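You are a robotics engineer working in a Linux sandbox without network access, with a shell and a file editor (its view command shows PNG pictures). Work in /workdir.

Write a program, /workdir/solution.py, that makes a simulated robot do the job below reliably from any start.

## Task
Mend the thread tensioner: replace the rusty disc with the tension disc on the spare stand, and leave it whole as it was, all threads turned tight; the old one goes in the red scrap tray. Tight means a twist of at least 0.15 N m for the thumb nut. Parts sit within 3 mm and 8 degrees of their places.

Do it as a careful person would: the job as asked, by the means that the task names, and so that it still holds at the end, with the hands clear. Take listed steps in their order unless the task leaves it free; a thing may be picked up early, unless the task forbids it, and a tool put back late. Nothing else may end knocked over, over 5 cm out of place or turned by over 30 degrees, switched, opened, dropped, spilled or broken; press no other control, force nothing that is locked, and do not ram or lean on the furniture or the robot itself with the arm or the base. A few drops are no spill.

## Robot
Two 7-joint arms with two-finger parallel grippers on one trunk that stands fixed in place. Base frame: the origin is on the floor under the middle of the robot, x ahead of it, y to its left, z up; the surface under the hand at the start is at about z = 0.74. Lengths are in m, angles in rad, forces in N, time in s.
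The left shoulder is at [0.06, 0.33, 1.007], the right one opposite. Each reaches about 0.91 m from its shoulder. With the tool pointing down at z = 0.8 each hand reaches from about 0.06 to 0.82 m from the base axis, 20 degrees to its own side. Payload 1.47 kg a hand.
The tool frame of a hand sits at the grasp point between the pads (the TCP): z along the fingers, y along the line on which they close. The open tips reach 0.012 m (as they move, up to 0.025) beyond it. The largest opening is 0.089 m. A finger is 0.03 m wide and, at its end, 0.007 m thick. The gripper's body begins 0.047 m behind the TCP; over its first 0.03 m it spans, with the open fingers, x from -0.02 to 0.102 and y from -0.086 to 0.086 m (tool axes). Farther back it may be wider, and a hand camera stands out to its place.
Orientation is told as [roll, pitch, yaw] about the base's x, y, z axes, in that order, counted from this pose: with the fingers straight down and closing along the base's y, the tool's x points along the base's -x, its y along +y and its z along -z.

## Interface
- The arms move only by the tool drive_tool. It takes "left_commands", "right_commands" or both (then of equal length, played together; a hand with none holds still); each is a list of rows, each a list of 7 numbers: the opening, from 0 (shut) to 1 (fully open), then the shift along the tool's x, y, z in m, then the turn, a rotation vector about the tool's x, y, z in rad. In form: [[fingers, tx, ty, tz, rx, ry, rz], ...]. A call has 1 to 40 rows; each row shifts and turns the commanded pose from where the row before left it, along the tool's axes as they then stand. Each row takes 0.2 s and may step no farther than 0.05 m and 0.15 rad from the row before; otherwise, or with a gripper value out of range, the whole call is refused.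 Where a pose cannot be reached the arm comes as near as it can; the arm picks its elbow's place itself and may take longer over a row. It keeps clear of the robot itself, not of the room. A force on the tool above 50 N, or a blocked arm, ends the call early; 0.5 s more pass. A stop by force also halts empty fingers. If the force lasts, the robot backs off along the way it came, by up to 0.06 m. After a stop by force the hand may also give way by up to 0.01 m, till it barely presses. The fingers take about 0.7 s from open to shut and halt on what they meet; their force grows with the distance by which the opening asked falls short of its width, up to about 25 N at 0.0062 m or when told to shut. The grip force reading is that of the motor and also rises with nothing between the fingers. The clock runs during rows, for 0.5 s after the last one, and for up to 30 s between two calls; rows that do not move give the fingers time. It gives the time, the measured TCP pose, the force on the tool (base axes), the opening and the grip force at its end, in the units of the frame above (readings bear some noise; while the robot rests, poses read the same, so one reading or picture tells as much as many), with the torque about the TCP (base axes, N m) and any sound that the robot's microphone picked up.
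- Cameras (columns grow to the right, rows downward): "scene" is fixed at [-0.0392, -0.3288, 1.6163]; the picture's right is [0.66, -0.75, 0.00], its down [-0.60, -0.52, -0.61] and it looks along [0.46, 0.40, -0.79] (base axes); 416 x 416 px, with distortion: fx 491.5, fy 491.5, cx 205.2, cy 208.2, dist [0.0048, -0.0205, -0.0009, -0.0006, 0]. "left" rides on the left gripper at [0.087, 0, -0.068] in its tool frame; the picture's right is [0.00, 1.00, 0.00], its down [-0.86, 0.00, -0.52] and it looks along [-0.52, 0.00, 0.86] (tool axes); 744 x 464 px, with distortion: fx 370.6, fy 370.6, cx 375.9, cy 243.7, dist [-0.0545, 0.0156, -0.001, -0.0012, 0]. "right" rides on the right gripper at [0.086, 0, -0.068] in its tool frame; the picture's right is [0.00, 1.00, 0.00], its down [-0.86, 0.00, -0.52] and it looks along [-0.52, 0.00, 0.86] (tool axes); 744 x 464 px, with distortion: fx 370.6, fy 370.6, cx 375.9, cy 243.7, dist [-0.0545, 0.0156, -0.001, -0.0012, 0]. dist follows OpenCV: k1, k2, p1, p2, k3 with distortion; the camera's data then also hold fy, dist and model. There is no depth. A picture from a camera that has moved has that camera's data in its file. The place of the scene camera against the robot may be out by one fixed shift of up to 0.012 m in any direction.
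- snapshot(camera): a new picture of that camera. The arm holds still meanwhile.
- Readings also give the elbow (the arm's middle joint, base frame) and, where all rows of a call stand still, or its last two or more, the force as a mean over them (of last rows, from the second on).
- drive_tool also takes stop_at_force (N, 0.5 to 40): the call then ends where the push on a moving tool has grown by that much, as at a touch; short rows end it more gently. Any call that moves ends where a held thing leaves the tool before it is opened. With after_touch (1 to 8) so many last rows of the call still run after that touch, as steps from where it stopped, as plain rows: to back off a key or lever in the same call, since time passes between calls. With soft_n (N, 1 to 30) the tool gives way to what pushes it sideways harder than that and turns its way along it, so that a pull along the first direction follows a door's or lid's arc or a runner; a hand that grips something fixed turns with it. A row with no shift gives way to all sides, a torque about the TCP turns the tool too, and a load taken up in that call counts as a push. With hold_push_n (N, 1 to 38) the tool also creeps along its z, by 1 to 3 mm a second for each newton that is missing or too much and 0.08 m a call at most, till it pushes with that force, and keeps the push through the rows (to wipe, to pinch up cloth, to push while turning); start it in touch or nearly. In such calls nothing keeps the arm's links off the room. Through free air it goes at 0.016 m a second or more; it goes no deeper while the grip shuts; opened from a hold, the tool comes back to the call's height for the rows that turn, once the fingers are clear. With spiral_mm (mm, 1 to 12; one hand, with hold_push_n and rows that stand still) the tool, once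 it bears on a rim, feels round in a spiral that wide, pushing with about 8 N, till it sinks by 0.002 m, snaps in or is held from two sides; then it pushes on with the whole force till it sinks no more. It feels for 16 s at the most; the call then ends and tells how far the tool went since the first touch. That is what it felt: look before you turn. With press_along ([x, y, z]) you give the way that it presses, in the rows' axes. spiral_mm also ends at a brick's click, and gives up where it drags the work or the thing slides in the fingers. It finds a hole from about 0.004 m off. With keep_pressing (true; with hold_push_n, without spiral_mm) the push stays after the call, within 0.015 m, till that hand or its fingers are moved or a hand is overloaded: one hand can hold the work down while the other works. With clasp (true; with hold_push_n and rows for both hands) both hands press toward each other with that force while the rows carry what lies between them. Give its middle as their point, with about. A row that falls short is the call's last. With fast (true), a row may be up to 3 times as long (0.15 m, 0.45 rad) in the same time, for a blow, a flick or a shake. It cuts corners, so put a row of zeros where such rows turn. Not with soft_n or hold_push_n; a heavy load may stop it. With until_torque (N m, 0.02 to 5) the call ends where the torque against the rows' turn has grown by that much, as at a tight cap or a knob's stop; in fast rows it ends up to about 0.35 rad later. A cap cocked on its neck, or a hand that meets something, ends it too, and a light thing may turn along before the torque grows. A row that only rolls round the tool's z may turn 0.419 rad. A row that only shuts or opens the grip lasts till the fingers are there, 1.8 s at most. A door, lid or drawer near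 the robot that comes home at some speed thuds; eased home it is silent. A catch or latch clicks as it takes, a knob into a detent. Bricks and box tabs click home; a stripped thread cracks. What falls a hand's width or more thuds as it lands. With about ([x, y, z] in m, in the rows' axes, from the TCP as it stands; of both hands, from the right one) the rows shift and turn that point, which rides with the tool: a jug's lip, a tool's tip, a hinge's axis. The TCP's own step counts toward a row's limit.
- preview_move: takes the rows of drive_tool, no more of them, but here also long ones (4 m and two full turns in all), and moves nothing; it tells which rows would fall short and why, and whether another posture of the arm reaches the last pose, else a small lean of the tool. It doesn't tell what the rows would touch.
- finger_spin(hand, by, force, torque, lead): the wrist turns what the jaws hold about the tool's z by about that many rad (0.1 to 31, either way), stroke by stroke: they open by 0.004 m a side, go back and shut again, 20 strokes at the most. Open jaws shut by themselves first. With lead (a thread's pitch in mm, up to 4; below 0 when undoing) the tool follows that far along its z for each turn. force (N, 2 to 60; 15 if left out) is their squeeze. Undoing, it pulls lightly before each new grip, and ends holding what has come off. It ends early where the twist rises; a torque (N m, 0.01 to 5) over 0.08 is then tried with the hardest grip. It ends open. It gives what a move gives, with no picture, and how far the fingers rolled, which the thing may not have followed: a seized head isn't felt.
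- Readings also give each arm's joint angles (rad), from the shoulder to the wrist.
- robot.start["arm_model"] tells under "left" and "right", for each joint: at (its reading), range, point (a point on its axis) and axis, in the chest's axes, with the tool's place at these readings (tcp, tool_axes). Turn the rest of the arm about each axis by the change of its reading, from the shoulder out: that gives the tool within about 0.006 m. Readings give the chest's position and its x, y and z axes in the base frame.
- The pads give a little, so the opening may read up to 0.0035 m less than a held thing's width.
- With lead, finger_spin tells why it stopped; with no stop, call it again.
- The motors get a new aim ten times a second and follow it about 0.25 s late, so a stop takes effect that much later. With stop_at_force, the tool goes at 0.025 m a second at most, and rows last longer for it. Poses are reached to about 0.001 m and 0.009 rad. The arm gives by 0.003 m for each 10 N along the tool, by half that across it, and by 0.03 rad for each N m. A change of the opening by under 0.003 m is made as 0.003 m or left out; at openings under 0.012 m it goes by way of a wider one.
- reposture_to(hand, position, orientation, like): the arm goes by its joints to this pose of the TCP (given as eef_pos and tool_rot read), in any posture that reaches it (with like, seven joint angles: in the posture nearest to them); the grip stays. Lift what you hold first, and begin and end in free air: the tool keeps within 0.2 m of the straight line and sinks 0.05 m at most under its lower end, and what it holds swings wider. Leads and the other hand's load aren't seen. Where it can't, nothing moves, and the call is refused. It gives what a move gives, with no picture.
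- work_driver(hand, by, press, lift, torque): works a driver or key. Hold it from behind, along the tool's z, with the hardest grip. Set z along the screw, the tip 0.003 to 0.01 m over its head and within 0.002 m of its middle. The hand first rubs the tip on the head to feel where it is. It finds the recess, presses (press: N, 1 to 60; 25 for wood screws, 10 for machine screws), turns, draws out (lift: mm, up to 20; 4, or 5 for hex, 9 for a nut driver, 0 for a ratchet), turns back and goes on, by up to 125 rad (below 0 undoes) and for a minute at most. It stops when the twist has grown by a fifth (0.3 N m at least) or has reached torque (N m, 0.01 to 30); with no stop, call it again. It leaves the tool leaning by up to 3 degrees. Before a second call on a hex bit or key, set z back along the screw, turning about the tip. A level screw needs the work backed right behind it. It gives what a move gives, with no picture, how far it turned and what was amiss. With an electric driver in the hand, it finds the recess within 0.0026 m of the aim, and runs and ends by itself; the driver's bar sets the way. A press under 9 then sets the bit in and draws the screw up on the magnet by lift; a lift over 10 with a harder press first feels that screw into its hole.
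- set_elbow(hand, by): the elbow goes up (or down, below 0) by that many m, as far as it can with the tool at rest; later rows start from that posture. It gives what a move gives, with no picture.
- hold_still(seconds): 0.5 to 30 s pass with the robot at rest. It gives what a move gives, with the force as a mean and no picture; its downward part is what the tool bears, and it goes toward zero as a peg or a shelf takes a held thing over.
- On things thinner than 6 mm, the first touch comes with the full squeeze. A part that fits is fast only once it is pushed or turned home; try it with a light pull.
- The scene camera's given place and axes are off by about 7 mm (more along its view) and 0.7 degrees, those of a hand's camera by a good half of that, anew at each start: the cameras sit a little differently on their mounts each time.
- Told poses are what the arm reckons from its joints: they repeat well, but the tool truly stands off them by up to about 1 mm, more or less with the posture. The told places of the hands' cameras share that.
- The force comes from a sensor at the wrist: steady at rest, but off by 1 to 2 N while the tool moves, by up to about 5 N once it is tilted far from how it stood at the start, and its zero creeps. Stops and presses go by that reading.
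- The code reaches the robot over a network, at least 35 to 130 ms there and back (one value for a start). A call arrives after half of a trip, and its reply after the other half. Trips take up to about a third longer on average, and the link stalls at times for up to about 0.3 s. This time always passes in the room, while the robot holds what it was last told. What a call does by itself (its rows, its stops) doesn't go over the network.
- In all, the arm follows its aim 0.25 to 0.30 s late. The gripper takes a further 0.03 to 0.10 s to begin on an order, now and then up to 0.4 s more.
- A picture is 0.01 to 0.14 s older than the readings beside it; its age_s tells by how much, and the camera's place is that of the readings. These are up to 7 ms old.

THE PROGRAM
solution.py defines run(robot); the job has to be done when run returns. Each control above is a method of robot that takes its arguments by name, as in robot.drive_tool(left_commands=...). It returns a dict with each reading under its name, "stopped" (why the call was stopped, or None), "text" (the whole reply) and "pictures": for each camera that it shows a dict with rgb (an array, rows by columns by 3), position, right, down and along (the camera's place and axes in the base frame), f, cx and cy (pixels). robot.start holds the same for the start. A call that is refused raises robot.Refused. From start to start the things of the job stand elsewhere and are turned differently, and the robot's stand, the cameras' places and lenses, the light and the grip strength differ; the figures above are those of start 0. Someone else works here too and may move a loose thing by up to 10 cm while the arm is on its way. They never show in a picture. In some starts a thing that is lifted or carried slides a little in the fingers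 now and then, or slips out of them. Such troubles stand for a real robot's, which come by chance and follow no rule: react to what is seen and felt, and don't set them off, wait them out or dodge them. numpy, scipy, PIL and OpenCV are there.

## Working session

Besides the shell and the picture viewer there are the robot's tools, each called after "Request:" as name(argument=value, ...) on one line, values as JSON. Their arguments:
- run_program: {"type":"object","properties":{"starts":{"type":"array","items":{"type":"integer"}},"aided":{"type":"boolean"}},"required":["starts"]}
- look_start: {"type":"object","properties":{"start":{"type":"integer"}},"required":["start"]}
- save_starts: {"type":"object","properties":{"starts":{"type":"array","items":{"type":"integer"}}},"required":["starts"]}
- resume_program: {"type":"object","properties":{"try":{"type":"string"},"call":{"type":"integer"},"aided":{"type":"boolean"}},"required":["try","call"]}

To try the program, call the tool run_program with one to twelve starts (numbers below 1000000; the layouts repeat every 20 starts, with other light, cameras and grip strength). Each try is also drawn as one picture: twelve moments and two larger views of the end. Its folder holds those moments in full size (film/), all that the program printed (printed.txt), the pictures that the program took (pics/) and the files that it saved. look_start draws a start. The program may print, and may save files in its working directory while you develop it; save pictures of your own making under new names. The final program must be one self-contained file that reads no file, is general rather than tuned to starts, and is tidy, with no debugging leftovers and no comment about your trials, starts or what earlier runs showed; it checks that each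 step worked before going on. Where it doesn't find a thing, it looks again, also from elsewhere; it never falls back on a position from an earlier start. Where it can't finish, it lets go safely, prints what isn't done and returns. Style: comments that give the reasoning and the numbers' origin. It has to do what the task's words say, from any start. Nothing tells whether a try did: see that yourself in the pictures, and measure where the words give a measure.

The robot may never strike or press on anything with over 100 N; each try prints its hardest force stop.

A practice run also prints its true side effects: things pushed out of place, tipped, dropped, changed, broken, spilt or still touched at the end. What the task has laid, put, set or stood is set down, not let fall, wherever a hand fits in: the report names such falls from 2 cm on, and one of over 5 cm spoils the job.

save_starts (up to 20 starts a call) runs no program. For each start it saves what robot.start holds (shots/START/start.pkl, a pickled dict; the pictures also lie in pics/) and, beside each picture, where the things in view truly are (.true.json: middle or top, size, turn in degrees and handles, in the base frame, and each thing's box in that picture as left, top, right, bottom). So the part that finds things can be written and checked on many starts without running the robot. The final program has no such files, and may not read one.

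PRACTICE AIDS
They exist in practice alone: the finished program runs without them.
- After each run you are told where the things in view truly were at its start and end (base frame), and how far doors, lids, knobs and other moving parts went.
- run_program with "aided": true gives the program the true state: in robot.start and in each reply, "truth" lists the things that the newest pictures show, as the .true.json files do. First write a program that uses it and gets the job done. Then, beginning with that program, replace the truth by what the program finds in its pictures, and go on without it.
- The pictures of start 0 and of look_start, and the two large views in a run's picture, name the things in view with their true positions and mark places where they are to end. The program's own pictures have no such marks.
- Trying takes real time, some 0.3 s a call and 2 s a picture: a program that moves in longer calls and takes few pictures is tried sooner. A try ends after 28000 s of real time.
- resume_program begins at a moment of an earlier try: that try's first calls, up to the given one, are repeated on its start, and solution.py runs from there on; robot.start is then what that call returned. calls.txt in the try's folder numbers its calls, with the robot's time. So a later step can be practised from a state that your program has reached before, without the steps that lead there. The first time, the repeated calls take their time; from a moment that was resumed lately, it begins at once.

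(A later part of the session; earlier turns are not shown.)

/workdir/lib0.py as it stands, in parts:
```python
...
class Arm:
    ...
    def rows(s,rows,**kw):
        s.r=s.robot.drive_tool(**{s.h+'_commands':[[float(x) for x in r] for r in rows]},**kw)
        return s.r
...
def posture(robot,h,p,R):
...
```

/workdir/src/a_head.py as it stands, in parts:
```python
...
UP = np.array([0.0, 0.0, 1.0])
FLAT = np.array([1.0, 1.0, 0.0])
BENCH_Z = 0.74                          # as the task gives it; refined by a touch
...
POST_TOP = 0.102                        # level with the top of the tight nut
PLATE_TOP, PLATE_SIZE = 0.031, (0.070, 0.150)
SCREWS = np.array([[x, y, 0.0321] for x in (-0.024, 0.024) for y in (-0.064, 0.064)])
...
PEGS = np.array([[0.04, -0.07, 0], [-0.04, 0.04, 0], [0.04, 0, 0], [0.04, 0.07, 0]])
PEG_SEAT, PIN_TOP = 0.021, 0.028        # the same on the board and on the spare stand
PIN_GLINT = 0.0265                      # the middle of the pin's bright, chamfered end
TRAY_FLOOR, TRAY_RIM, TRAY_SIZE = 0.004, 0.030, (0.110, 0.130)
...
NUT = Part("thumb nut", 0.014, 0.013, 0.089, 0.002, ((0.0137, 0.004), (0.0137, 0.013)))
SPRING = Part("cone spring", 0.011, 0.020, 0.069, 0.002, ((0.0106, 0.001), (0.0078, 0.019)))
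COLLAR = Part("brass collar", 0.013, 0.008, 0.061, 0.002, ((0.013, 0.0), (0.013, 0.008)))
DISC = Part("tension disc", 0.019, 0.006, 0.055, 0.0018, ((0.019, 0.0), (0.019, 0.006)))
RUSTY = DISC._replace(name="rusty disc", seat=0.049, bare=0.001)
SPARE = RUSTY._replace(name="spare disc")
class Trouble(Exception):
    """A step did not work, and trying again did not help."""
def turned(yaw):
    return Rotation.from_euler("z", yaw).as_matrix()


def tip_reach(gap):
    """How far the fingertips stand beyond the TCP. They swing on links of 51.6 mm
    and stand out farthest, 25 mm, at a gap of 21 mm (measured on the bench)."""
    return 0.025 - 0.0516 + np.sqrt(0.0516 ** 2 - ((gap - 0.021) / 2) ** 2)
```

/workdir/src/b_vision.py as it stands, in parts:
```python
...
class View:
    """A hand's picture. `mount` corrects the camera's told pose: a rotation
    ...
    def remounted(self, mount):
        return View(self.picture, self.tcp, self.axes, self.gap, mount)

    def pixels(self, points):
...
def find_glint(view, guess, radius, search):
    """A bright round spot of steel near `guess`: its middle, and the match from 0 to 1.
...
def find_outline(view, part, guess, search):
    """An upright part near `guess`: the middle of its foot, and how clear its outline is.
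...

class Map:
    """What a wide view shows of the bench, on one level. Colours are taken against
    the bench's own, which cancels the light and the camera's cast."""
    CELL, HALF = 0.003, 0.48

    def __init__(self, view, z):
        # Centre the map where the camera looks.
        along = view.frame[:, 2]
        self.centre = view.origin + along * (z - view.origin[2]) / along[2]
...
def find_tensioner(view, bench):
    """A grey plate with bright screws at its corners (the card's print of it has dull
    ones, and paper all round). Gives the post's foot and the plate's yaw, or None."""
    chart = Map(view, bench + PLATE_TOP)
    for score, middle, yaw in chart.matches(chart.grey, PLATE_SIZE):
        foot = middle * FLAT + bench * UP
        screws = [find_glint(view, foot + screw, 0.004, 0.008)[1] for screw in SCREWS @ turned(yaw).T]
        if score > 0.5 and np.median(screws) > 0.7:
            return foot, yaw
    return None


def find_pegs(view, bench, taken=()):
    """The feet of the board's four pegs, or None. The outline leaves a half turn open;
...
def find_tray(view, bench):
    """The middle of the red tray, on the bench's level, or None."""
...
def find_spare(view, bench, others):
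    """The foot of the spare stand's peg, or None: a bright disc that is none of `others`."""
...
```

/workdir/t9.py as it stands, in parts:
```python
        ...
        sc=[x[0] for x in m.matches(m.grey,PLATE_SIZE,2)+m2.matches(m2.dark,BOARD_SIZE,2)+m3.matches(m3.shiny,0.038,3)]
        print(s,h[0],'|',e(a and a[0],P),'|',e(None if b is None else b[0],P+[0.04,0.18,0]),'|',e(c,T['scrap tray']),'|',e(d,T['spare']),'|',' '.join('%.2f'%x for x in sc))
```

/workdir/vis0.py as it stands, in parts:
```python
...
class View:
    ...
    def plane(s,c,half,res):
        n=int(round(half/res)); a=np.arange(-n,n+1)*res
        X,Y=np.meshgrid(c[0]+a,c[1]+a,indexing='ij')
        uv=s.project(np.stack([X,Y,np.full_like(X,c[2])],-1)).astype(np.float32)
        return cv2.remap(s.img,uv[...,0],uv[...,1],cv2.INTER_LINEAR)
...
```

View /workdir/pics/a.png

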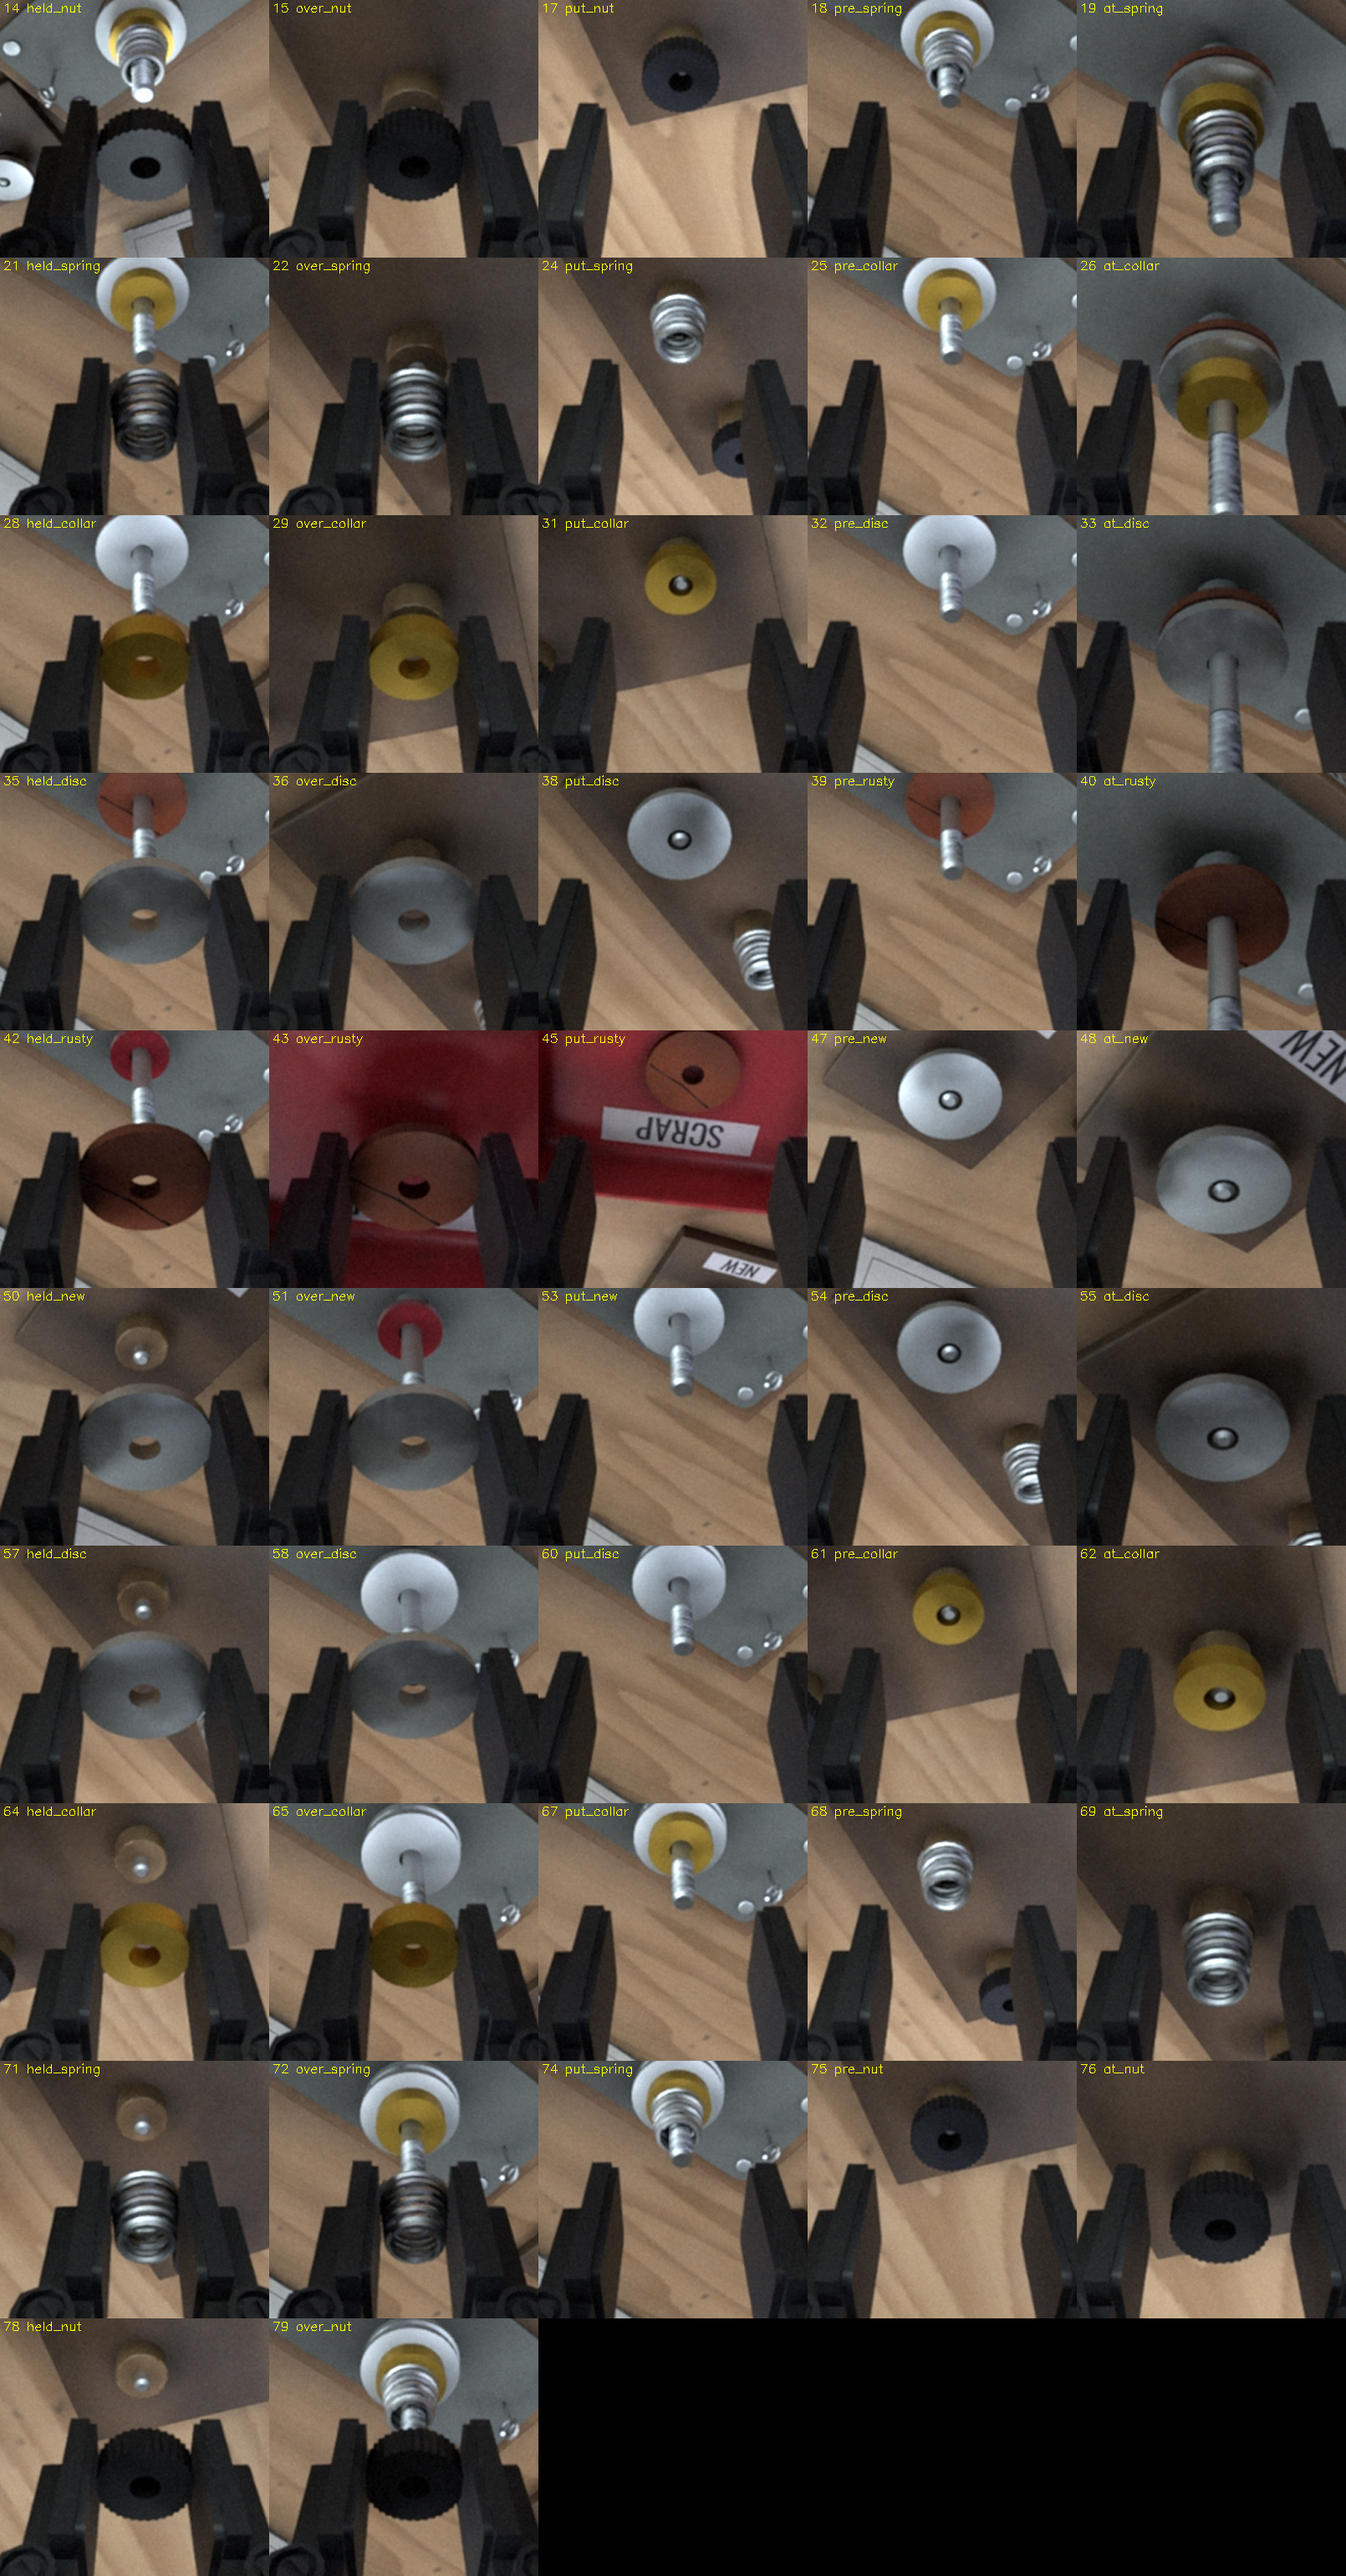

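```bash
cd /workdir && python3 - <<'E'
import pickle,numpy as np
np.set_printoptions(precision=4,suppress=True,linewidth=200)
L=pickle.load(open('runs/006_start15/log.pkl','rb'))
for i,p in enumerate(L): print(i,p['tag'],p['tcp'],p['gap'])
print(L[0].keys())
st=pickle.load(open('shots/0/start.pkl','rb'))
print(st.keys()); print(st['arm_model']['left'])
E
tail -30 runs/006_start15/printed.txt | cut -c1-250
```

```text
0 cal [0.5173 0.2588 0.8999] 0.0888
1 cal [0.5301 0.2096 0.8744] 0.0888
2 cal [0.5303 0.2099 0.8749] 0.0888
3 cal [0.5303 0.21   0.8749] 0.0888
4 cal [0.53   0.2097 0.9197] 0.0888
5 cal [0.5297 0.2102 0.9197] 0.0888
6 cal [0.5297 0.2104 0.8752] 0.0888
7 peg [0.5708 0.3884 0.8197] 0.0096
8 peg [0.5697 0.4583 0.8197] 0.0096
9 peg [0.5705 0.5289 0.8196] 0.0096
10 peg [0.4899 0.499  0.8203] 0.0096
11 nut [0.5302 0.2093 0.8598] 0.0417
12 nut [0.5301 0.2092 0.863 ] 0.0411
13 nut [0.5291 0.2092 0.8695] 0.0273
14 held_nut [0.5289 0.2093 0.8892] 0.0273
15 over_nut [0.5705 0.5285 0.7981] 0.0273
16 down_nut [0.5709 0.5288 0.7886] 0.0273
17 put_nut [0.5709 0.5283 0.8296] 0.0423
18 pre_spring [0.53   0.2091 0.8851] 0.0363
19 at_spring [0.5301 0.2089 0.8365] 0.0363
20 grip_spring [0.5299 0.2089 0.8365] 0.0204
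21 held_spring [0.5301 0.2086 0.8858] 0.0204
22 over_spring [0.5717 0.4585 0.7988] 0.0204
23 down_spring [0.5717 0.4583 0.788 ] 0.0204
24 put_spring [0.5709 0.4588 0.8303] 0.0357
25 pre_collar [0.5304 0.2087 0.8853] 0.0396
26 at_collar [0.5302 0.2088 0.828 ] 0.0396
27 grip_collar [0.5304 0.2089 0.828 ] 0.0255
28 held_collar [0.5305 0.2088 0.8852] 0.0255
29 over_collar [0.4907 0.4989 0.7977] 0.0255
30 down_collar [0.491  0.4988 0.7881] 0.0255
31 put_collar [0.4911 0.4987 0.8304] 0.0396
32 pre_disc [0.5301 0.2086 0.8853] 0.0516
33 at_disc [0.5305 0.209  0.8215] 0.0516
34 grip_disc [0.5305 0.2089 0.8217] 0.0375
35 held_disc [0.5307 0.209  0.8852] 0.0375
36 over_disc [0.5706 0.389  0.7977] 0.0375
37 down_disc [0.571  0.3892 0.7876] 0.0375
38 put_disc [0.5704 0.3892 0.8299] 0.0516
39 pre_rusty [0.5306 0.2084 0.8855] 0.0516
40 at_rusty [0.5307 0.2092 0.8128] 0.0516
41 grip_rusty [0.5303 0.2086 0.8128] 0.0375
42 held_rusty [0.5302 0.2085 0.8855] 0.0375
43 over_rusty [0.409  0.0142 0.7865] 0.0375
44 down_rusty [0.4096 0.0134 0.7686] 0.0375
45 put_rusty [0.4091 0.0146 0.8302] 0.0516
46 spare [0.5689 0.0612 0.8201] 0.0516
47 pre_new [0.5687 0.0596 0.8299] 0.0516
48 at_new [0.5688 0.0595 0.7839] 0.0516
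49 grip_new [0.5688 0.0596 0.7842] 0.0375
50 held_new [0.5684 0.0597 0.8297] 0.0375
51 over_new [0.5305 0.2089 0.8678] 0.0375
52 down_new [0.5301 0.2088 0.8124] 0.0375
53 put_new [0.5304 0.2089 0.8847] 0.0516
54 pre_disc [0.5707 0.3899 0.8298] 0.0516
55 at_disc [0.5713 0.3889 0.7867] 0.0516
56 grip_disc [0.5713 0.3889 0.7868] 0.0375
57 held_disc [0.5712 0.3893 0.8293] 0.0375
58 over_disc [0.5301 0.2087 0.8696] 0.0375
59 down_disc [0.531  0.2085 0.8207] 0.0375
60 put_disc [0.5304 0.2086 0.8839] 0.0516
61 pre_collar [0.4905 0.4992 0.8304] 0.0396
62 at_collar [0.4903 0.4988 0.7882] 0.0396
63 grip_collar [0.4905 0.4989 0.7884] 0.0255
64 held_collar [0.4902 0.4991 0.8303] 0.0255
65 over_collar [0.5305 0.2087 0.8712] 0.0255
66 down_collar [0.531  0.2087 0.8473] 0.0255
67 put_collar [0.5305 0.2084 0.8857] 0.0396
68 pre_spring [0.5703 0.4588 0.8302] 0.0357
69 at_spring [0.5708 0.4592 0.7879] 0.0357
70 grip_spring [0.5708 0.4592 0.788 ] 0.0204
71 held_spring [0.5709 0.4589 0.83  ] 0.0204
72 over_spring [0.5303 0.2088 0.8714] 0.0204
73 down_spring [0.5307 0.2085 0.836 ] 0.0204
74 put_spring [0.5299 0.209  0.8862] 0.0351
75 pre_nut [0.5709 0.5289 0.8301] 0.0423
76 at_nut [0.5706 0.5285 0.7882] 0.0423
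77 grip_nut [0.5705 0.5285 0.7884] 0.0273
78 held_nut [0.5705 0.529  0.8303] 0.0273
79 over_nut [0.5306 0.209  0.8716] 0.0273
80 down_nut [0.5304 0.2091 0.8695] 0.0273
81 nut [0.531  0.2089 0.8664] 0.0
82 end [0.5303 0.2092 0.9165] 0.0444
dict_keys(['position', 'right', 'down', 'along', 'f', 'cx', 'cy', 'fy', 'dist', 'model', 'age_s', 'rgb', 'tag', 'tcp', 'R', 'gap', 'q', 'hand', 'truth'])
dict_keys(['stopped', 'text', 't', 'left_eef_pos', 'left_tool_rot', 'left_ft_force', 'left_moment', 'left_finger_gap', 'left_grip_force', 'left_joint angles', 'left_elbow', 'right_eef_pos', 'right_tool_rot', 'right_ft_force', 'right_moment', 'right_finger_gap', 'right_grip_force', 'right_joint angles', 'right_elbow', 'chest position', 'chest axes', 'pictures', 'arm_model'])
{'at': [0.89186, -0.60074, -0.2995, 2.09579, -0.16773, 1.62543, -2.50909], 'range': [[-3.05433, 3.05433], [-2.02458, 2.05949], [-3.05433, 3.05433], [-0.05236, 3.15905], [-3.05433, 3.05433], [-1.65806, 3.10669], [-3.05433, 3.05433]], 'point': [[0.06, 0.33, 0.0], [0.06, 0.33, 0.0], [-0.044, 0.4589, 0.2417], [-0.006, 0.4364, 0.2701], [0.2741, 0.2469, 0.3648], [0.2741, 0.2469, 0.3648], [0.3353, 0.202, 0.2678]], 'axis': [[0.0, 0.0, -1.0], [0.7782, 0.628, 0.0], [0.355, -0.4399, -0.8249], [0.5907, 0.7895, -0.1668], [-0.8049, 0.5909, -0.0539], [0.5918, 0.8061, 0.0], [0.0006, -0.0004, 1.0]], 'slides': [False, False, False, False, False, False, False], 'tcp': [0.3352, 0.202, 0.118], 'tool_axes': [[-1.0, 0.0007, 0.0006], [0.0007, 1.0, 0.0004], [-0.0006, 0.0004, -1.0]]}
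   ! stopped in row 15 (left hand): the force on the tool changed by as much as was asked; the commanded pose now lies on the row's line, as far along as the tool got [0.531  0.2087 0.8473] [0.5304 0.2088 0.8264]
down t 409.8 [0.531  0.2087 0.8473] [-0.002, -0.004, 0.649] F [-0.3, -0.4, 0.4] M [0.08, -0.02, 0.01] gap 0.0255 27.7 stopped in row 15 (left hand): the force on the tool changed by as much as was asked; the commanded pose now lies on the row's line,
  short [ 0.6323 -0.1004 18.9   ]
[('tensio', [0.529, 0.21, 0.792], 0), ('tensio', [0.53, 0.209, 0.798], 0), ('brass ', [0.53, 0.209, 0.805], 0), ('cone s', [0.571, 0.459, 0.771], 0), ('thumb ', [0.571, 0.53, 0.767], 0), ('rusty ', [0.409, 0.02, 0.747], 0)]
jump 414.1 [-0.25  0.27  0.    1.93  0.    0.94 -2.24] 0.0 [-0.246, 0.269, -0.003, 1.929, 0.003, 0.948, -2.243] [-0.276   0.5872 -0.0158] None
  settle 0 [ 0.024   0.3872 -0.3134]
at spring t 416.9 [0.5708 0.4592 0.7879] [0.0, 0.004, 1.149] F [-0.2, -0.3, 0.4] M [0.05, -0.01, 0.01] gap 0.0357 0.0 
grip t 418.2 [0.5708 0.4592 0.788 ] [0.0, 0.002, 1.149] F [-0.2, -0.3, 0.7] M [0.06, -0.01, 0.0] gap 0.0204 28.0 
lifted t 420.1 [0.5709 0.4589 0.83  ] [0.0, 0.004, 1.149] F [-0.4, -0.5, -0.2] M [0.08, -0.05, 0.01] gap 0.0204 28.3 
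[('tensio', [0.529, 0.21, 0.792], 0), ('tensio', [0.53, 0.209, 0.798], 0), ('brass ', [0.53, 0.209, 0.805], 0), ('cone s', [0.57, 0.459, 0.813], 0), ('thumb ', [0.571, 0.53, 0.767], 0), ('rusty ', [0.409, 0.02, 0.747], 0)]
jump 423.6 [ 0.25  0.14  0.    2.1   0.    0.9  -2.24] 0.0 [0.232, 0.143, 0.017, 2.098, -0.002, 0.904, -2.239] [0.2323 1.2996 0.2842] None
  settle 0 [-0.0677 -0.0004  0.4   ]
down t 431.1 [0.5307 0.2085 0.836 ] [0.003, 0.004, 0.651] F [-0.7, -0.5, 2.7] M [0.13, 0.02, 0.0] gap 0.0204 28.0 
  short [ 0.3323 -0.3004 -0.    ]
[('tensio', [0.529, 0.21, 0.792], 0), ('tensio', [0.53, 0.209, 0.798], 0), ('brass ', [0.53, 0.209, 0.805], 0), ('cone s', [0.531, 0.209, 0.819], 0), ('thumb ', [0.571, 0.53, 0.767], 0), ('rusty ', [0.409, 0.02, 0.747], 0)]
jump 435.7 [-0.37  0.33  0.    1.84  0.    0.97 -2.24] 0.0 [-0.375, 0.332, 0.003, 1.84, 0.003, 0.967, -2.243] [-0.3923  0.3202  0.3842] None
  settle 0 [-0.1923 -0.3798  0.103 ]
at nut t 438.4 [0.5706 0.5285 0.7882] [-0.004, -0.002, 1.272] F [-0.3, -0.5, 0.3] M [0.08, -0.04, 0.01] gap 0.0423 0.0 
grip t 439.8 [0.5705 0.5285 0.7884] [-0.004, -0.002, 1.272] F [-0.4, -0.5, 0.2] M [0.08, -0.04, 0.01] gap 0.0273 27.4 
lifted t 441.7 [0.5705 0.529  0.8303] [-0.004, -0.002, 1.272] F [-0.2, -0.7, 0.0] M [0.12, -0.01, 0.0] gap 0.0273 28.4 
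[('tensio', [0.529, 0.21, 0.792], 0), ('tensio', [0.53, 0.209, 0.798], 0), ('brass ', [0.53, 0.209, 0.805], 0), ('cone s', [0.531, 0.209, 0.819], 0), ('thumb ', [0.571, 0.531, 0.809], 0), ('rusty ', [0.409, 0.02, 0.747], 0)]
jump 444.5 [ 0.25  0.14  0.    2.1   0.    0.9  -2.24] 0.0 [0.236, 0.14, 0.017, 2.105, 0.002, 0.895, -2.241] [-0.7677 -0.7004 -0.0158] None
  settle 0 [0.2323 0.1996 0.2   ]
   ! stopped in row 6 (left hand): the force on the tool changed by as much as was asked; the commanded pose now lies on the row's line, as far along as the tool got [0.5304 0.2091 0.8695] [0.5304 0.2088 0.8614]
nut on t 447.4 [0.5304 0.2091 0.8695] [-0.002, 0.0, 0.649] F [-0.3, -0.5, 0.4] M [0.09, -0.03, 0.0] gap 0.0273 28.3 stopped in row 6 (left hand): the force on the tool changed by as much as was asked; the commanded pose now lies on the row's line, as
[('tensio', [0.529, 0.21, 0.792], 0), ('tensio', [0.53, 0.209, 0.798], 0), ('brass ', [0.53, 0.209, 0.805], 0), ('cone s', [0.531, 0.209, 0.819], 0), ('thumb ', [0.532, 0.211, 0.848], 0), ('rusty ', [0.409, 0.02, 0.747], 0)]
spin t 464.8 [0.531  0.2089 0.8664] [0.0, -0.003, -3.014] F [-0.2, -0.6, 0.4] M [0.1, -0.01, 0.0] gap 0.0 20.8 the grip shut on nothing
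['heard: thud', 'fingers rolled: 0.524', 'strokes: 1', 'stopped: the grip shut on nothing']
[]
[]
```

```bash
cd /workdir && cat > src/c_hand.py <<'E'

# ---------------------------------------------------------------------- moving

DOWN = np.diag([-1.0, 1.0, -1.0])       # the tool's axes at roll = pitch = yaw = 0
FULL_GAP = 0.089
SIDE_STIFFNESS = 10 / 0.0015            # the arm gives 1.5 mm for 10 N across the tool
REACH = 0.71                            # from the shoulder, level, with the tool down
TRAVEL_Z = BENCH_Z + 0.15               # a held part then clears the post by 2 cm
TWIST = 0.9                             # keeps the last joint well off its stop


class Hand:
    """One arm, always with its fingers down. Rows count from the commanded pose, not
    from the measured one, so the former is kept here as `aim` and `aim_axes`."""

    def __init__(self, robot, name):
        self.robot, self.name = robot, name
        self.side = 1 if name == "left" else -1
        self.model = robot.start["arm_model"][name]
        self.chest = np.array(robot.start["chest position"])
        self.shoulder = self.chest + self.model["point"][0]
        self.mount = np.zeros(6)
        self.post = None                # the post's foot as this arm reckons it
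        self.read(robot.start)
        self.adopt_pose()
        self.opening = min(self.gap / FULL_GAP, 1.0)

    def read(self, reply):
        self.stopped = reply["stopped"] or ""
        self.tcp = np.array(reply[self.name + "_eef_pos"])
        self.axes = Rotation.from_euler("xyz", reply[self.name + "_tool_rot"]).as_matrix() @ DOWN
        self.gap = reply[self.name + "_finger_gap"]
        self.force = np.array(reply[self.name + "_ft_force"])
        self.moment = np.array(reply[self.name + "_moment"])

    def adopt_pose(self):
        self.aim, self.aim_axes = self.tcp, self.axes

    def look(self):
        picture = self.robot.snapshot(camera=self.name)["pictures"][self.name]
        return View(picture, self.tcp, self.axes, self.gap, self.mount)

    def rest(self):
        self.read(self.robot.hold_still(seconds=1.0))

    def distance(self, point):
        return np.linalg.norm((point - self.shoulder)[:2])

    def facing(self, point, twist=TWIST):
        """Tool axes over `point` with the last joint always at the same angle: the
        arm's small errors then stay alike, and the camera is on the robot's side."""
        x, y, _ = point - self.shoulder
        return turned(np.arctan2(y, x) + self.side * twist) @ DOWN

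    def drive(self, steps, **options):
        rows = [[float(value) for value in (self.opening, *step)] for step in steps]
        self.read(self.robot.drive_tool(**{self.name + "_commands": rows}, **options))

    def grip(self, gap):
        self.opening = gap / FULL_GAP
        self.drive(np.zeros((2, 6)))

    def move(self, to, axes=None, step=0.04, **options):
        """Goes straight to a pose. Tells whether a touch ended the way."""
        axes = self.aim_axes if axes is None else axes
        way, turn = to - self.aim, Rotation.from_matrix(self.aim_axes.T @ axes).as_rotvec()
        count = int(min(np.linalg.norm(way) / step + np.linalg.norm(turn) / 0.14, 38)) + 1
        frames = [self.aim_axes @ Rotation.from_rotvec(turn * k / count).as_matrix()
                  for k in range(count)]
        self.drive([np.r_[way @ frame, turn] / count for frame in frames] + [np.zeros(6)], **options)
        if self.stopped and options:
            # The commanded pose is left on the line, as far along as the tool got.
            self.aim = self.aim + way * ((self.tcp - self.aim) @ way) / (way @ way)
            return True
        if self.stopped or np.linalg.norm(self.tcp - to) > 0.008:
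            self.adopt_pose()
            raise Trouble(f"the {self.name} arm fell short of its way ({self.stopped})")
        self.aim, self.aim_axes = to, axes
        return False

    def settle(self, to):
        """The joints stick, which leaves the tool up to 1 mm off; a few nudges halve that."""
        for _ in range(5):
            if np.linalg.norm((to - self.tcp)[:2]) < 0.00035 and abs(to[2] - self.tcp[2]) < 0.0005:
                return
            self.move(self.aim + 0.7 * (to - self.tcp))

    def lower(self, to, force=5.0, step=0.002):
        """Feels its way down. Tells whether it touched something."""
        return self.move(to, step=step, stop_at_force=force)

    def rise(self, z=TRAVEL_Z):
        if self.aim[2] < z - 0.002:
            self.move(self.aim * FLAT + z * UP, step=0.01)

    def hop(self, over, z=TRAVEL_Z, twist=TWIST):
        """Rises and goes by the joints to stand over a point. Left to itself the arm lets
        its elbow wander into a stop, so the posture is named: all links in one plane."""
        self.rise()
        to, axes = over * FLAT + z * UP, self.facing(over, twist)
        def joints(free):
            return np.array([free[0], free[1], 0, free[2], 0, free[3], free[4]])
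        def miss(free):
            tcp, frame = self.tool_at(joints(free))
            return np.r_[tcp - to, 0.2 * Rotation.from_matrix(frame @ axes.T).as_rotvec()]
        x, y, _ = over - self.shoulder
        fit = least_squares(miss, [-self.side * np.arctan2(y, x), 0.2, 2.0, 1.0, twist - np.pi])
        self.read(self.robot.reposture_to(
            hand=self.name, position=to.tolist(), like=joints(fit.x).tolist(),
            orientation=Rotation.from_matrix(axes @ DOWN).as_euler("xyz").tolist()))
        self.aim, self.aim_axes = to, axes
        if self.stopped or np.linalg.norm(self.tcp - to) > 0.008:
            self.adopt_pose()
            raise Trouble(f"the {self.name} arm fell short of its way ({self.stopped})")

    def tool_at(self, joints):
        tcp, frame = np.array(self.model["tcp"]), np.array(self.model["tool_axes"]).T
        links = zip(joints, self.model["at"], self.model["point"], self.model["axis"])
        for angle, at, point, axis in reversed(list(links)):
            turn = Rotation.from_rotvec(np.multiply(axis, angle - at)).as_matrix()
            tcp, frame = turn @ (tcp - point) + point, turn @ frame
        return tcp + self.chest, frame

    def park(self):
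        """Out to its own side, clear of the work and of the other arm."""
        self.hop(np.array([0.30, self.side * 0.52, 0]), z=BENCH_Z + 0.28)

    def feel_for_hole(self):
        self.drive(np.zeros((3, 6)), hold_push_n=8, spiral_mm=4)
        self.adopt_pose()

    def spin(self, **options):
        self.read(self.robot.finger_spin(hand=self.name, force=20, **options))
        self.adopt_pose()
        self.opening = 0.0 if self.holds(NUT) else self.gap / FULL_GAP

    def holds(self, part):
        # The pads give, so the gap may read up to 3.5 mm less than the part's width.
        return -0.0035 < self.gap - 2 * part.radius < 0.0015

E
cat > src/d_job.py <<'E'

# --------------------------------------------------------------------- the job

PITCH_MM = 1.25                         # of the post's M8 thread
TIGHT = 0.15                            # N m, as the task asks
ROOM = 0.007                            # between each open finger and a part
SHOVE = 0.10                            # how far someone may move a loose thing
PARKED = (NUT, SPRING, COLLAR, DISC)    # in the order of taking off, one to each peg


class Lost(Trouble):
    """A part is no longer where it should be."""


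def hold_height(part):
    """How far the TCP stands over the foot of a part that it holds."""
    return part.bare + tip_reach(2 * part.radius)


def fit_mount(views, foot, yaw):
    """The camera's error and the post's foot that best explain where the plate's screws
    and the post's tip appear from several sides; None if too few of them agree."""
    marks = np.vstack([SCREWS, POST_TOP * UP])
    radii = [0.004] * len(SCREWS) + [0.003]
    def placed(x):
        return marks @ turned(x[8]).T + [x[6], x[7], foot[2]]
    def misses(x):
        moved, points = [view.remounted(x[:6]) for view in views], placed(x)
        # The last terms hold the mount to its usual scatter: 0.01 rad and 5 mm weigh as 0.3 px.
        return np.concatenate([moved[v].pixels(points[m]) - at for v, m, at in sightings]
                              + [30 * x[:3], 60 * x[3:6]])
    x = np.r_[np.zeros(6), foot[:2], yaw]
    for search in (0.016, 0.005, 0.002):
        sightings = []
        for v, view in enumerate(view.remounted(x[:6]) for view in views):
            for m, point in enumerate(placed(x)):
                glint, match = find_glint(view, point, radii[m], search)
                if match > 0.8:
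                    sightings.append((v, m, view.pixels(glint)))
        x = least_squares(misses, x, loss="soft_l1", f_scale=0.5, x_scale=0.001).x
    agreeing = np.sum(np.linalg.norm(misses(x)[:-6].reshape(-1, 2), axis=1) < 1.5)
    return (x[:6], np.r_[x[6:8], foot[2]]) if agreeing >= 2.5 * len(views) else None


class Job:
    def __init__(self, robot):
        self.hands = [Hand(robot, "left"), Hand(robot, "right")]
        self.hand = self.hands[0]
        self.tensioner = None           # the post's foot and the plate's yaw, roughly
        self.places = {}                # where the loose things were last seen
        self.taken = {}                 # the parts on the board, by peg
        self.grasp = None               # from the TCP to the held part's foot, in tool axes

    @property
    def bench(self):
        return BENCH_Z if self.hand.post is None else self.hand.post[2]

    def use(self, hand):
        if hand is not self.hand:
            self.hand.park()
            self.hand = hand
        if hand.post is None:
            self.calibrate()

    def use_hand_for(self, place):
        """The hand at work stays at it if it would reach the place even after a shove."""
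        def stretch(hand):
            need = max(hand.distance(self.tensioner[0]), hand.distance(place) + SHOVE)
            return max(need, REACH), hand is not self.hand
        self.use(min(self.hands, key=stretch))

    # Finding things

    def search(self, what, find, near=None):
        """Looks down from one station after another, the best for `near` first."""
        hand = self.hand
        stations = [np.array([x, hand.side * y, 0])
                    for x in (0.38, 0.26) for y in (0.20, 0.0, 0.38, -0.14)]
        if near is not None:
            # The camera looks at the bench about 0.12 m ahead of the TCP.
            stations.sort(key=lambda station: np.linalg.norm((station + [0.12, 0, 0] - near)[:2]))
        for station in stations:
            hand.hop(station, z=BENCH_Z + 0.34, twist=0.6)
            found = find(hand.look())
            if found is not None:
                return found
        raise Trouble(f"the {what} is nowhere to be seen")

    def survey(self, name):
        post = self.tensioner[0]
        finders = {"peg board": lambda view: find_pegs(view, self.bench, self.taken),
                   "scrap tray": lambda view: find_tray(view, self.bench),
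                   "spare stand": lambda view: find_spare(view, self.bench, [post, *self.places["peg board"]])}
        near = np.reshape(self.places.get(name, post), (-1, 3)).mean(axis=0)
        self.places[name] = self.search(name, finders[name], near)

    def visit(self, name, peg=None, part=None):
        """Goes to stand over a peg, bare or with `part` on it, and gives its seat. It is
        sought from the travelling height and then from close by; if it isn't there
        at either look, it has been moved, and is surveyed anew."""
        hand = self.hand
        for _ in range(4):
            foot = self.places[name] if peg is None else self.places[name][peg]
            seat = foot * FLAT + (self.bench + PEG_SEAT) * UP
            hand.hop(seat)
            seat = find_seat(hand.look(), seat, part, 0.008)
            # At 6 cm the fingertips clear the tallest parked part, the spring, by 15 mm.
            if seat is not None and not hand.lower(seat + 0.06 * UP, force=8, step=0.005):
                seat = find_seat(hand.look(), seat, part, 0.003)
                if seat is not None:
                    foot[:2] = seat[:2]
                    return seat
            self.survey(name)
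        raise Trouble(f"the {name} can't be made out from close by")

    # Learning the hand's camera

    def calibrate(self):
        """The camera sits up to 9 mm off its told place, and the nut has to meet the post
        within 0.5 mm. So the tensioner, which is fixed, serves as a gauge."""
        hand = self.hand
        hand.grip(FULL_GAP)
        for _ in range(2):
            foot, yaw = self.tensioner
            hand.hop(foot, z=foot[2] + 0.18)
            views = []
            # Turning the wrist parts the camera's error from the post's place; the
            # side step and the two heights part its tilt from its shift.
            for twist, height, aside in ((0.5, 0.16, 0.05), (0.5, 0.135, 0), (2.0, 0.135, 0),
                                         (3.5, 0.135, 0), (2.7, 0.18, 0), (TWIST, 0.18, 0),
                                         (TWIST, 0.135, 0)):
                axes = hand.facing(foot, twist)
                hand.move(foot + height * UP + aside * hand.side * axes[:, 1], axes)
                views.append(hand.look())
            fit = fit_mount(views, foot, yaw)
            if fit is not None:
                break
            self.tensioner = self.search("tensioner", lambda view: find_tensioner(view, BENCH_Z))
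        else:
            raise Trouble("the tensioner's screws can't be made out")
        mount, foot = fit
        # Last, make the camera agree with the fingers, as seen from the working posture.
        view = views[-1].remounted(mount)
        seen, match = find_glint(view, foot + POST_TOP * UP, 0.003, 0.002)
        seen = seen if match > 0.8 else foot + POST_TOP * UP
        felt = self.feel_post(seen)
        hand.mount = mount + np.r_[np.zeros(3), (felt - seen) @ view.frame]
        hand.post = felt - POST_TOP * UP

    def feel_post(self, top):
        """The middle of the post's top: its height by a touch, and its place by the push
        on the hand when it grips the post or the nut from two sides in turn."""
        hand = self.hand
        hand.move(top + (tip_reach(0) + 0.012) * UP)
        hand.grip(0)
        if not hand.lower(hand.aim - 0.024 * UP, force=3, step=0.001):
            raise Trouble("the post's top can't be felt")
        top = top * FLAT + (hand.tcp[2] - tip_reach(hand.gap)) * UP
        hand.rise(hand.aim[2] + 0.005)
        hand.grip(2 * (NUT.radius + ROOM))
        for twist in (TWIST + np.pi / 2, TWIST):
            hand.move(top + (hold_height(NUT) - NUT.height) * UP, hand.facing(top, twist), step=0.01)
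            hand.rest()
            free = hand.force
            hand.grip(0)
            hand.rest()
            across = hand.axes[:, 1] * FLAT
            top = top + across * ((hand.tcp - top + (hand.force - free) / SIDE_STIFFNESS) @ across)
            hand.grip(2 * (NUT.radius + ROOM))
        return top

    # Taking and putting

    def take(self, part, foot):
        """Grips a part that the hand stands over, and lifts it."""
        hand = self.hand
        hand.grip(2 * (part.radius + ROOM))
        at = foot + hold_height(part) * UP
        hand.move(hand.aim * UP + foot * FLAT)
        if hand.lower(at, force=8, step=0.005):
            raise Lost(f"something is in the way of the {part.name}")
        hand.settle(at)
        hand.grip(0)
        if not hand.holds(part):
            hand.grip(2 * (part.radius + ROOM))
            raise Lost(f"the {part.name} isn't between the fingers")
        self.grasp = (foot - hand.tcp) @ hand.axes * [1, 0, 1]
        hand.rise()
        self.check_grasp(part)

    def check_grasp(self, part):
        """Makes sure that the part is still held, and sees where it sits in the fingers."""
        hand = self.hand
        if not hand.holds(part):
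            raise Lost(f"the {part.name} slipped out")
        foot, clear = find_outline(hand.look(), part, hand.tcp + hand.axes @ self.grasp, 0.006)
        if clear > CLEAR:
            self.grasp[0] = (foot - hand.tcp) @ hand.axes[:, 0]

    def slip_over(self, part, seat, guide):
        """Slides the held part down a pin or the post, which stands `guide` over `seat`."""
        hand = self.hand
        for _ in range(3):
            hand.move(seat + (guide + 0.018) * UP - hand.aim_axes @ self.grasp, step=0.02)
            self.check_grasp(part)
            home = seat - hand.aim_axes @ self.grasp
            if hand.lower(home + (guide + 0.003) * UP):
                continue
            hand.settle(home + (guide + 0.003) * UP)
            for _ in range(3):
                hand.lower(hand.aim * FLAT + (home[2] - 0.004) * UP)
                if not hand.holds(part):
                    raise Lost(f"the {part.name} slipped out")
                if hand.tcp[2] - home[2] < 0.0025:
                    return
                hand.feel_for_hole()
            hand.rise(home[2] + guide + 0.01)
        raise Trouble(f"the {part.name} won't go on")

    def let_go(self, part, seat):
        hand = self.hand
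        hand.grip(2 * (part.radius + ROOM))
        hand.rise()
        foot, clear = find_outline(hand.look(), part, seat, 0.005)
        if clear < CLEAR or np.linalg.norm(foot - seat) > 0.003:
            raise Lost(f"the {part.name} doesn't sit in its place")

    def take_from_post(self, part):
        self.hand.hop(self.hand.post)
        if part is NUT:
            self.unscrew()
        else:
            self.take(part, self.hand.post + part.seat * UP)

    def put_on_post(self, part):
        self.hand.hop(self.hand.post)
        seat = self.hand.post + part.seat * UP
        if part is NUT:
            self.screw_on()
        else:
            self.slip_over(part, seat, POST_TOP - part.seat)
        self.let_go(part, seat)

    def take_from_board(self, part):
        peg = PARKED.index(part)
        self.take(part, self.visit("peg board", peg, part))
        del self.taken[peg]

    def put_on_board(self, part):
        peg = PARKED.index(part)
        seat = self.visit("peg board", peg)
        self.slip_over(part, seat, PIN_TOP - PEG_SEAT)
        self.let_go(part, seat)
        self.taken[peg] = part

    def take_from_stand(self, part):
        self.take(part, self.visit("spare stand", part=part))

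    def put_in_tray(self, part):
        hand = self.hand
        for _ in range(4):
            hand.hop(self.places["scrap tray"])
            tray = find_tray(hand.look(), self.bench)
            if tray is not None:
                self.places["scrap tray"] = tray
                self.check_grasp(part)
                floor = tray + TRAY_FLOOR * UP
                home = floor - hand.aim_axes @ self.grasp
                hand.move(home * FLAT + hand.aim * UP)
                if not hand.lower(home + 0.008 * UP, force=8, step=0.005):
                    hand.lower(home - 0.003 * UP)
                    self.let_go(part, floor)
                    return
            self.survey("scrap tray")
        raise Trouble("the scrap tray can't be made out from close by")

    # The thread

    def square_up(self):
        """Spinning lets the tool drift; this sets it upright on the post's axis again."""
        hand = self.hand
        x, y, _ = -hand.axes[:, 0]
        at = hand.post * FLAT + hand.tcp * UP
        hand.move(at, turned(np.arctan2(y, x)) @ DOWN)
        hand.settle(at)

    def unscrew(self):
        hand = self.hand
        hand.grip(2 * (NUT.radius + ROOM))
        hand.move(hand.post + (NUT.seat + hold_height(NUT)) * UP, step=0.01)
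        for _ in range(6):              # a call makes under 3 turns, and the thread has 6.3
            self.square_up()
            hand.spin(by=-31, lead=-PITCH_MM)
            if hand.holds(NUT):
                self.grasp = np.array([(hand.post - hand.tcp) * FLAT @ hand.axes[:, 0], 0, hold_height(NUT)])
                hand.rise()
                self.check_grasp(NUT)
                return
        raise Trouble("the thumb nut won't come off")

    def screw_on(self):
        hand = self.hand
        # The nut has to be down on the thread's start before the fingers open to turn it.
        self.slip_over(NUT, hand.post + THREAD_START * UP, POST_TOP - THREAD_START)
        for _ in range(6):
            hand.spin(by=31, lead=PITCH_MM, torque=0.25)
            if hand.gap < NUT.radius:
                raise Lost("the thumb nut fell off the post")
            if "torque" in hand.stopped:
                return
            self.square_up()
        raise Trouble("the thumb nut won't come tight")

    # The whole

    def shift(self, part, take, put):
        take(part)
        put(part)

    def prepare(self):
        self.hands[1].park()
        self.tensioner = self.search("tensioner", lambda view: find_tensioner(view, BENCH_Z))
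        self.use(self.hands[0])
        for name in ("peg board", "scrap tray", "spare stand"):
            self.survey(name)

    def run(self):
        self.prepare()
        for part in PARKED:
            self.shift(part, self.take_from_post, self.put_on_board)
        self.use_hand_for(self.places["scrap tray"])
        self.shift(RUSTY, self.take_from_post, self.put_in_tray)
        self.use_hand_for(self.places["spare stand"])
        self.shift(SPARE, self.take_from_stand, self.put_on_post)
        self.use(self.hands[0])
        for part in reversed(PARKED):
            self.shift(part, self.take_from_board, self.put_on_post)


def run(robot):
    job = Job(robot)
    try:
        job.run()
    except (Trouble, robot.Refused) as trouble:
        print("Not done:", trouble)
E
python3 - <<'E'
import re
p='/workdir/src/a_head.py'; s=open(p).read()
s=s.replace("PLATE_TOP, PLATE_SIZE =","THREAD_START = 0.096                    # the nut's foot, set on but not yet turned\nPLATE_TOP, PLATE_SIZE =")
s=s.replace("PEG_SEAT, PIN_TOP = 0.021, 0.028 ","PEG_SEAT, PIN_TOP = 0.021, 0.027 ")
open(p,'w').write(s)
p='/workdir/src/b_vision.py'; s=open(p).read()
s=s.replace('''class Map:''','''CLEAR = 0.3


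def find_seat(view, guess, part, search):
    """The seat of the peg near `guess`, bare or with `part` on it, or None."""
    if part is not None:
        seat, clear = find_outline(view, part, guess, search)
        return seat if clear > CLEAR else None
    pin = (PIN_GLINT - PEG_SEAT) * UP
    glint, match = find_glint(view, guess + pin, 0.003, search)
    return glint - pin if match > 0.65 else None


class Map:''')
open(p,'w').write(s)
E
cat > t10.py <<'E'
import pickle,time
exec(open('src/a_head.py').read()+open('src/b_vision.py').read()+open('src/c_hand.py').read()+open('src/d_job.py').read())
np.set_printoptions(precision=2,suppress=True,linewidth=200)
L=pickle.load(open('runs/006_start15/log.pkl','rb'))
V=lambda p,m:View(p,p['tcp'],p['R'],p['gap'],m)
t=time.time()
for d in [(0,0),(0.008,0.008),(-0.01,0.005)]:
    m,foot=fit_mount([V(p,np.zeros(6)) for p in L[:7]],np.array([0.53+d[0],0.21+d[1],0.74]),0.04); print(m*1000,foot*1000,time.time()-t)
P=dict(nut=NUT,spring=SPRING,collar=COLLAR,disc=DISC,rusty=RUSTY,new=SPARE)
for i,p in enumerate(L):
    a=p['tag'].split('_')
    if len(a)<2: continue
    part=P[a[1]]; v=V(p,m)
    bare=-0.001 if a[1] in('rusty','new') else part.bare
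    if a[0] in('held','over','grip','at','down'):
        g=p['tcp']+p['R'][:,2]*(bare+tip_reach(2*part.radius))
    else:
        j=i+1 if a[0]=='pre' else i-1
        g=L[j]['tcp']-UP*(bare+tip_reach(2*part.radius))
    f,c=find_outline(v,part,g,0.006)
    f2,c2=find_outline(v,part,g+0.03*p['R'][:,1]+0.03*p['R'][:,0],0.006)
    print(i,p['tag'],((f-g)@p['R'])[:2]*1000,round(c,2),round(c2,2))
E
python3 t10.py
```

```text
[-5.13 -6.04 -0.19 -2.95  0.55 -4.05] [530.36 208.77 740.  ] 0.5917131900787354
[-5.13 -6.04 -0.19 -2.95  0.55 -4.05] [530.36 208.77 740.  ] 1.0308692455291748
[-5.13 -6.04 -0.19 -2.95  0.55 -4.05] [530.36 208.77 740.  ] 1.4637954235076904
14 held_nut [-1.1  -0.19] 0.68 0.23
15 over_nut [-0.81  0.09] 0.75 0.16
16 down_nut [-1.05 -0.09] 0.75 0.14
17 put_nut [-1.28 -0.43] 0.69 0.12
18 pre_spring [-0.71 -0.08] 0.64 0.2
19 at_spring [-0.95  0.56] 0.65 0.31
20 grip_spring [-1.35  0.4 ] 0.65 0.32
21 held_spring [-1.28  0.27] 0.68 0.4
22 over_spring [-1.04  0.21] 0.71 0.13
23 down_spring [-1.36  0.52] 0.7 0.13
24 put_spring [-0.9  -0.15] 0.76 0.13
25 pre_collar [-0.93  0.24] 0.63 0.18
26 at_collar [-0.32  0.21] 0.55 0.25
27 grip_collar [0.08 0.  ] 0.58 0.19
28 held_collar [-0.33 -0.1 ] 0.72 0.29
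29 over_collar [-0.4  -0.02] 0.58 0.13
30 down_collar [-0.73  0.  ] 0.55 0.15
31 put_collar [-0.59 -0.14] 0.55 0.14
32 pre_disc [-0.21 -0.04] 0.54 0.18
33 at_disc [-0.22  0.63] 0.53 0.2
34 grip_disc [-0.17  0.27] 0.53 0.2
35 held_disc [ 0.71 -0.01] 0.38 0.33
36 over_disc [-0.29 -0.06] 0.56 0.15
37 down_disc [0.16 0.21] 0.61 0.14
38 put_disc [ 0.37 -0.09] 0.67 0.13
39 pre_rusty [ 0.37 -0.12] 0.44 0.16
40 at_rusty [ 1.34 -0.36] 0.42 0.2
41 grip_rusty [ 0.93 -0.01] 0.44 0.2
42 held_rusty [ 0.65 -0.13] 0.49 0.33
43 over_rusty [-4.41  0.12] 0.49 0.38
44 down_rusty [-3.92  0.4 ] 0.54 0.34
45 put_rusty [-1.76  5.49] 0.53 0.28
47 pre_new [-1.69  0.52] 0.7 0.29
48 at_new [-1.95  0.73] 0.66 0.33
49 grip_new [-1.68 -0.06] 0.63 0.32
50 held_new [-2.02  0.08] 0.44 0.37
51 over_new [-5.27  0.32] 0.38 0.24
52 down_new [-1.76  0.13] 0.43 0.21
53 put_new [-1.83 -0.64] 0.54 0.16
54 pre_disc [-0.51  0.36] 0.7 0.13
55 at_disc [-0.74  0.45] 0.7 0.16
56 grip_disc [-0.68  0.14] 0.69 0.15
57 held_disc [-0.38  0.41] 0.45 0.15
58 over_disc [-0.46  0.34] 0.45 0.25
59 down_disc [2.22 0.26] 0.38 0.19
60 put_disc [0.63 0.39] 0.51 0.18
61 pre_collar [-0.55 -0.64] 0.56 0.14
62 at_collar [-0.83 -0.58] 0.59 0.19
63 grip_collar [-0.6   0.21] 0.56 0.16
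64 held_collar [-0.38  0.11] 0.63 0.14
65 over_collar [-0.57  0.05] 0.74 0.36
66 down_collar [-0.16  0.41] 0.72 0.27
67 put_collar [6.17 0.16] 0.36 0.23
68 pre_spring [-0.64 -1.26] 0.77 0.12
69 at_spring [-1.22 -0.95] 0.76 0.15
70 grip_spring [-1.17  0.07] 0.7 0.13
71 held_spring [-0.94  0.35] 0.64 0.13
72 over_spring [-0.39  0.15] 0.64 0.27
73 down_spring [-0.97  0.34] 0.68 0.3
74 put_spring [-1.01 -0.07] 0.64 0.19
75 pre_nut [-1.93 -0.44] 0.68 0.12
76 at_nut [-1.88 -0.29] 0.71 0.16
77 grip_nut [-1.8  -0.14] 0.75 0.13
78 held_nut [-1.52 -0.03] 0.82 0.14
79 over_nut [-1.16  0.04] 0.82 0.29
80 down_nut [-1.53 -0.16] 0.82 0.3
```

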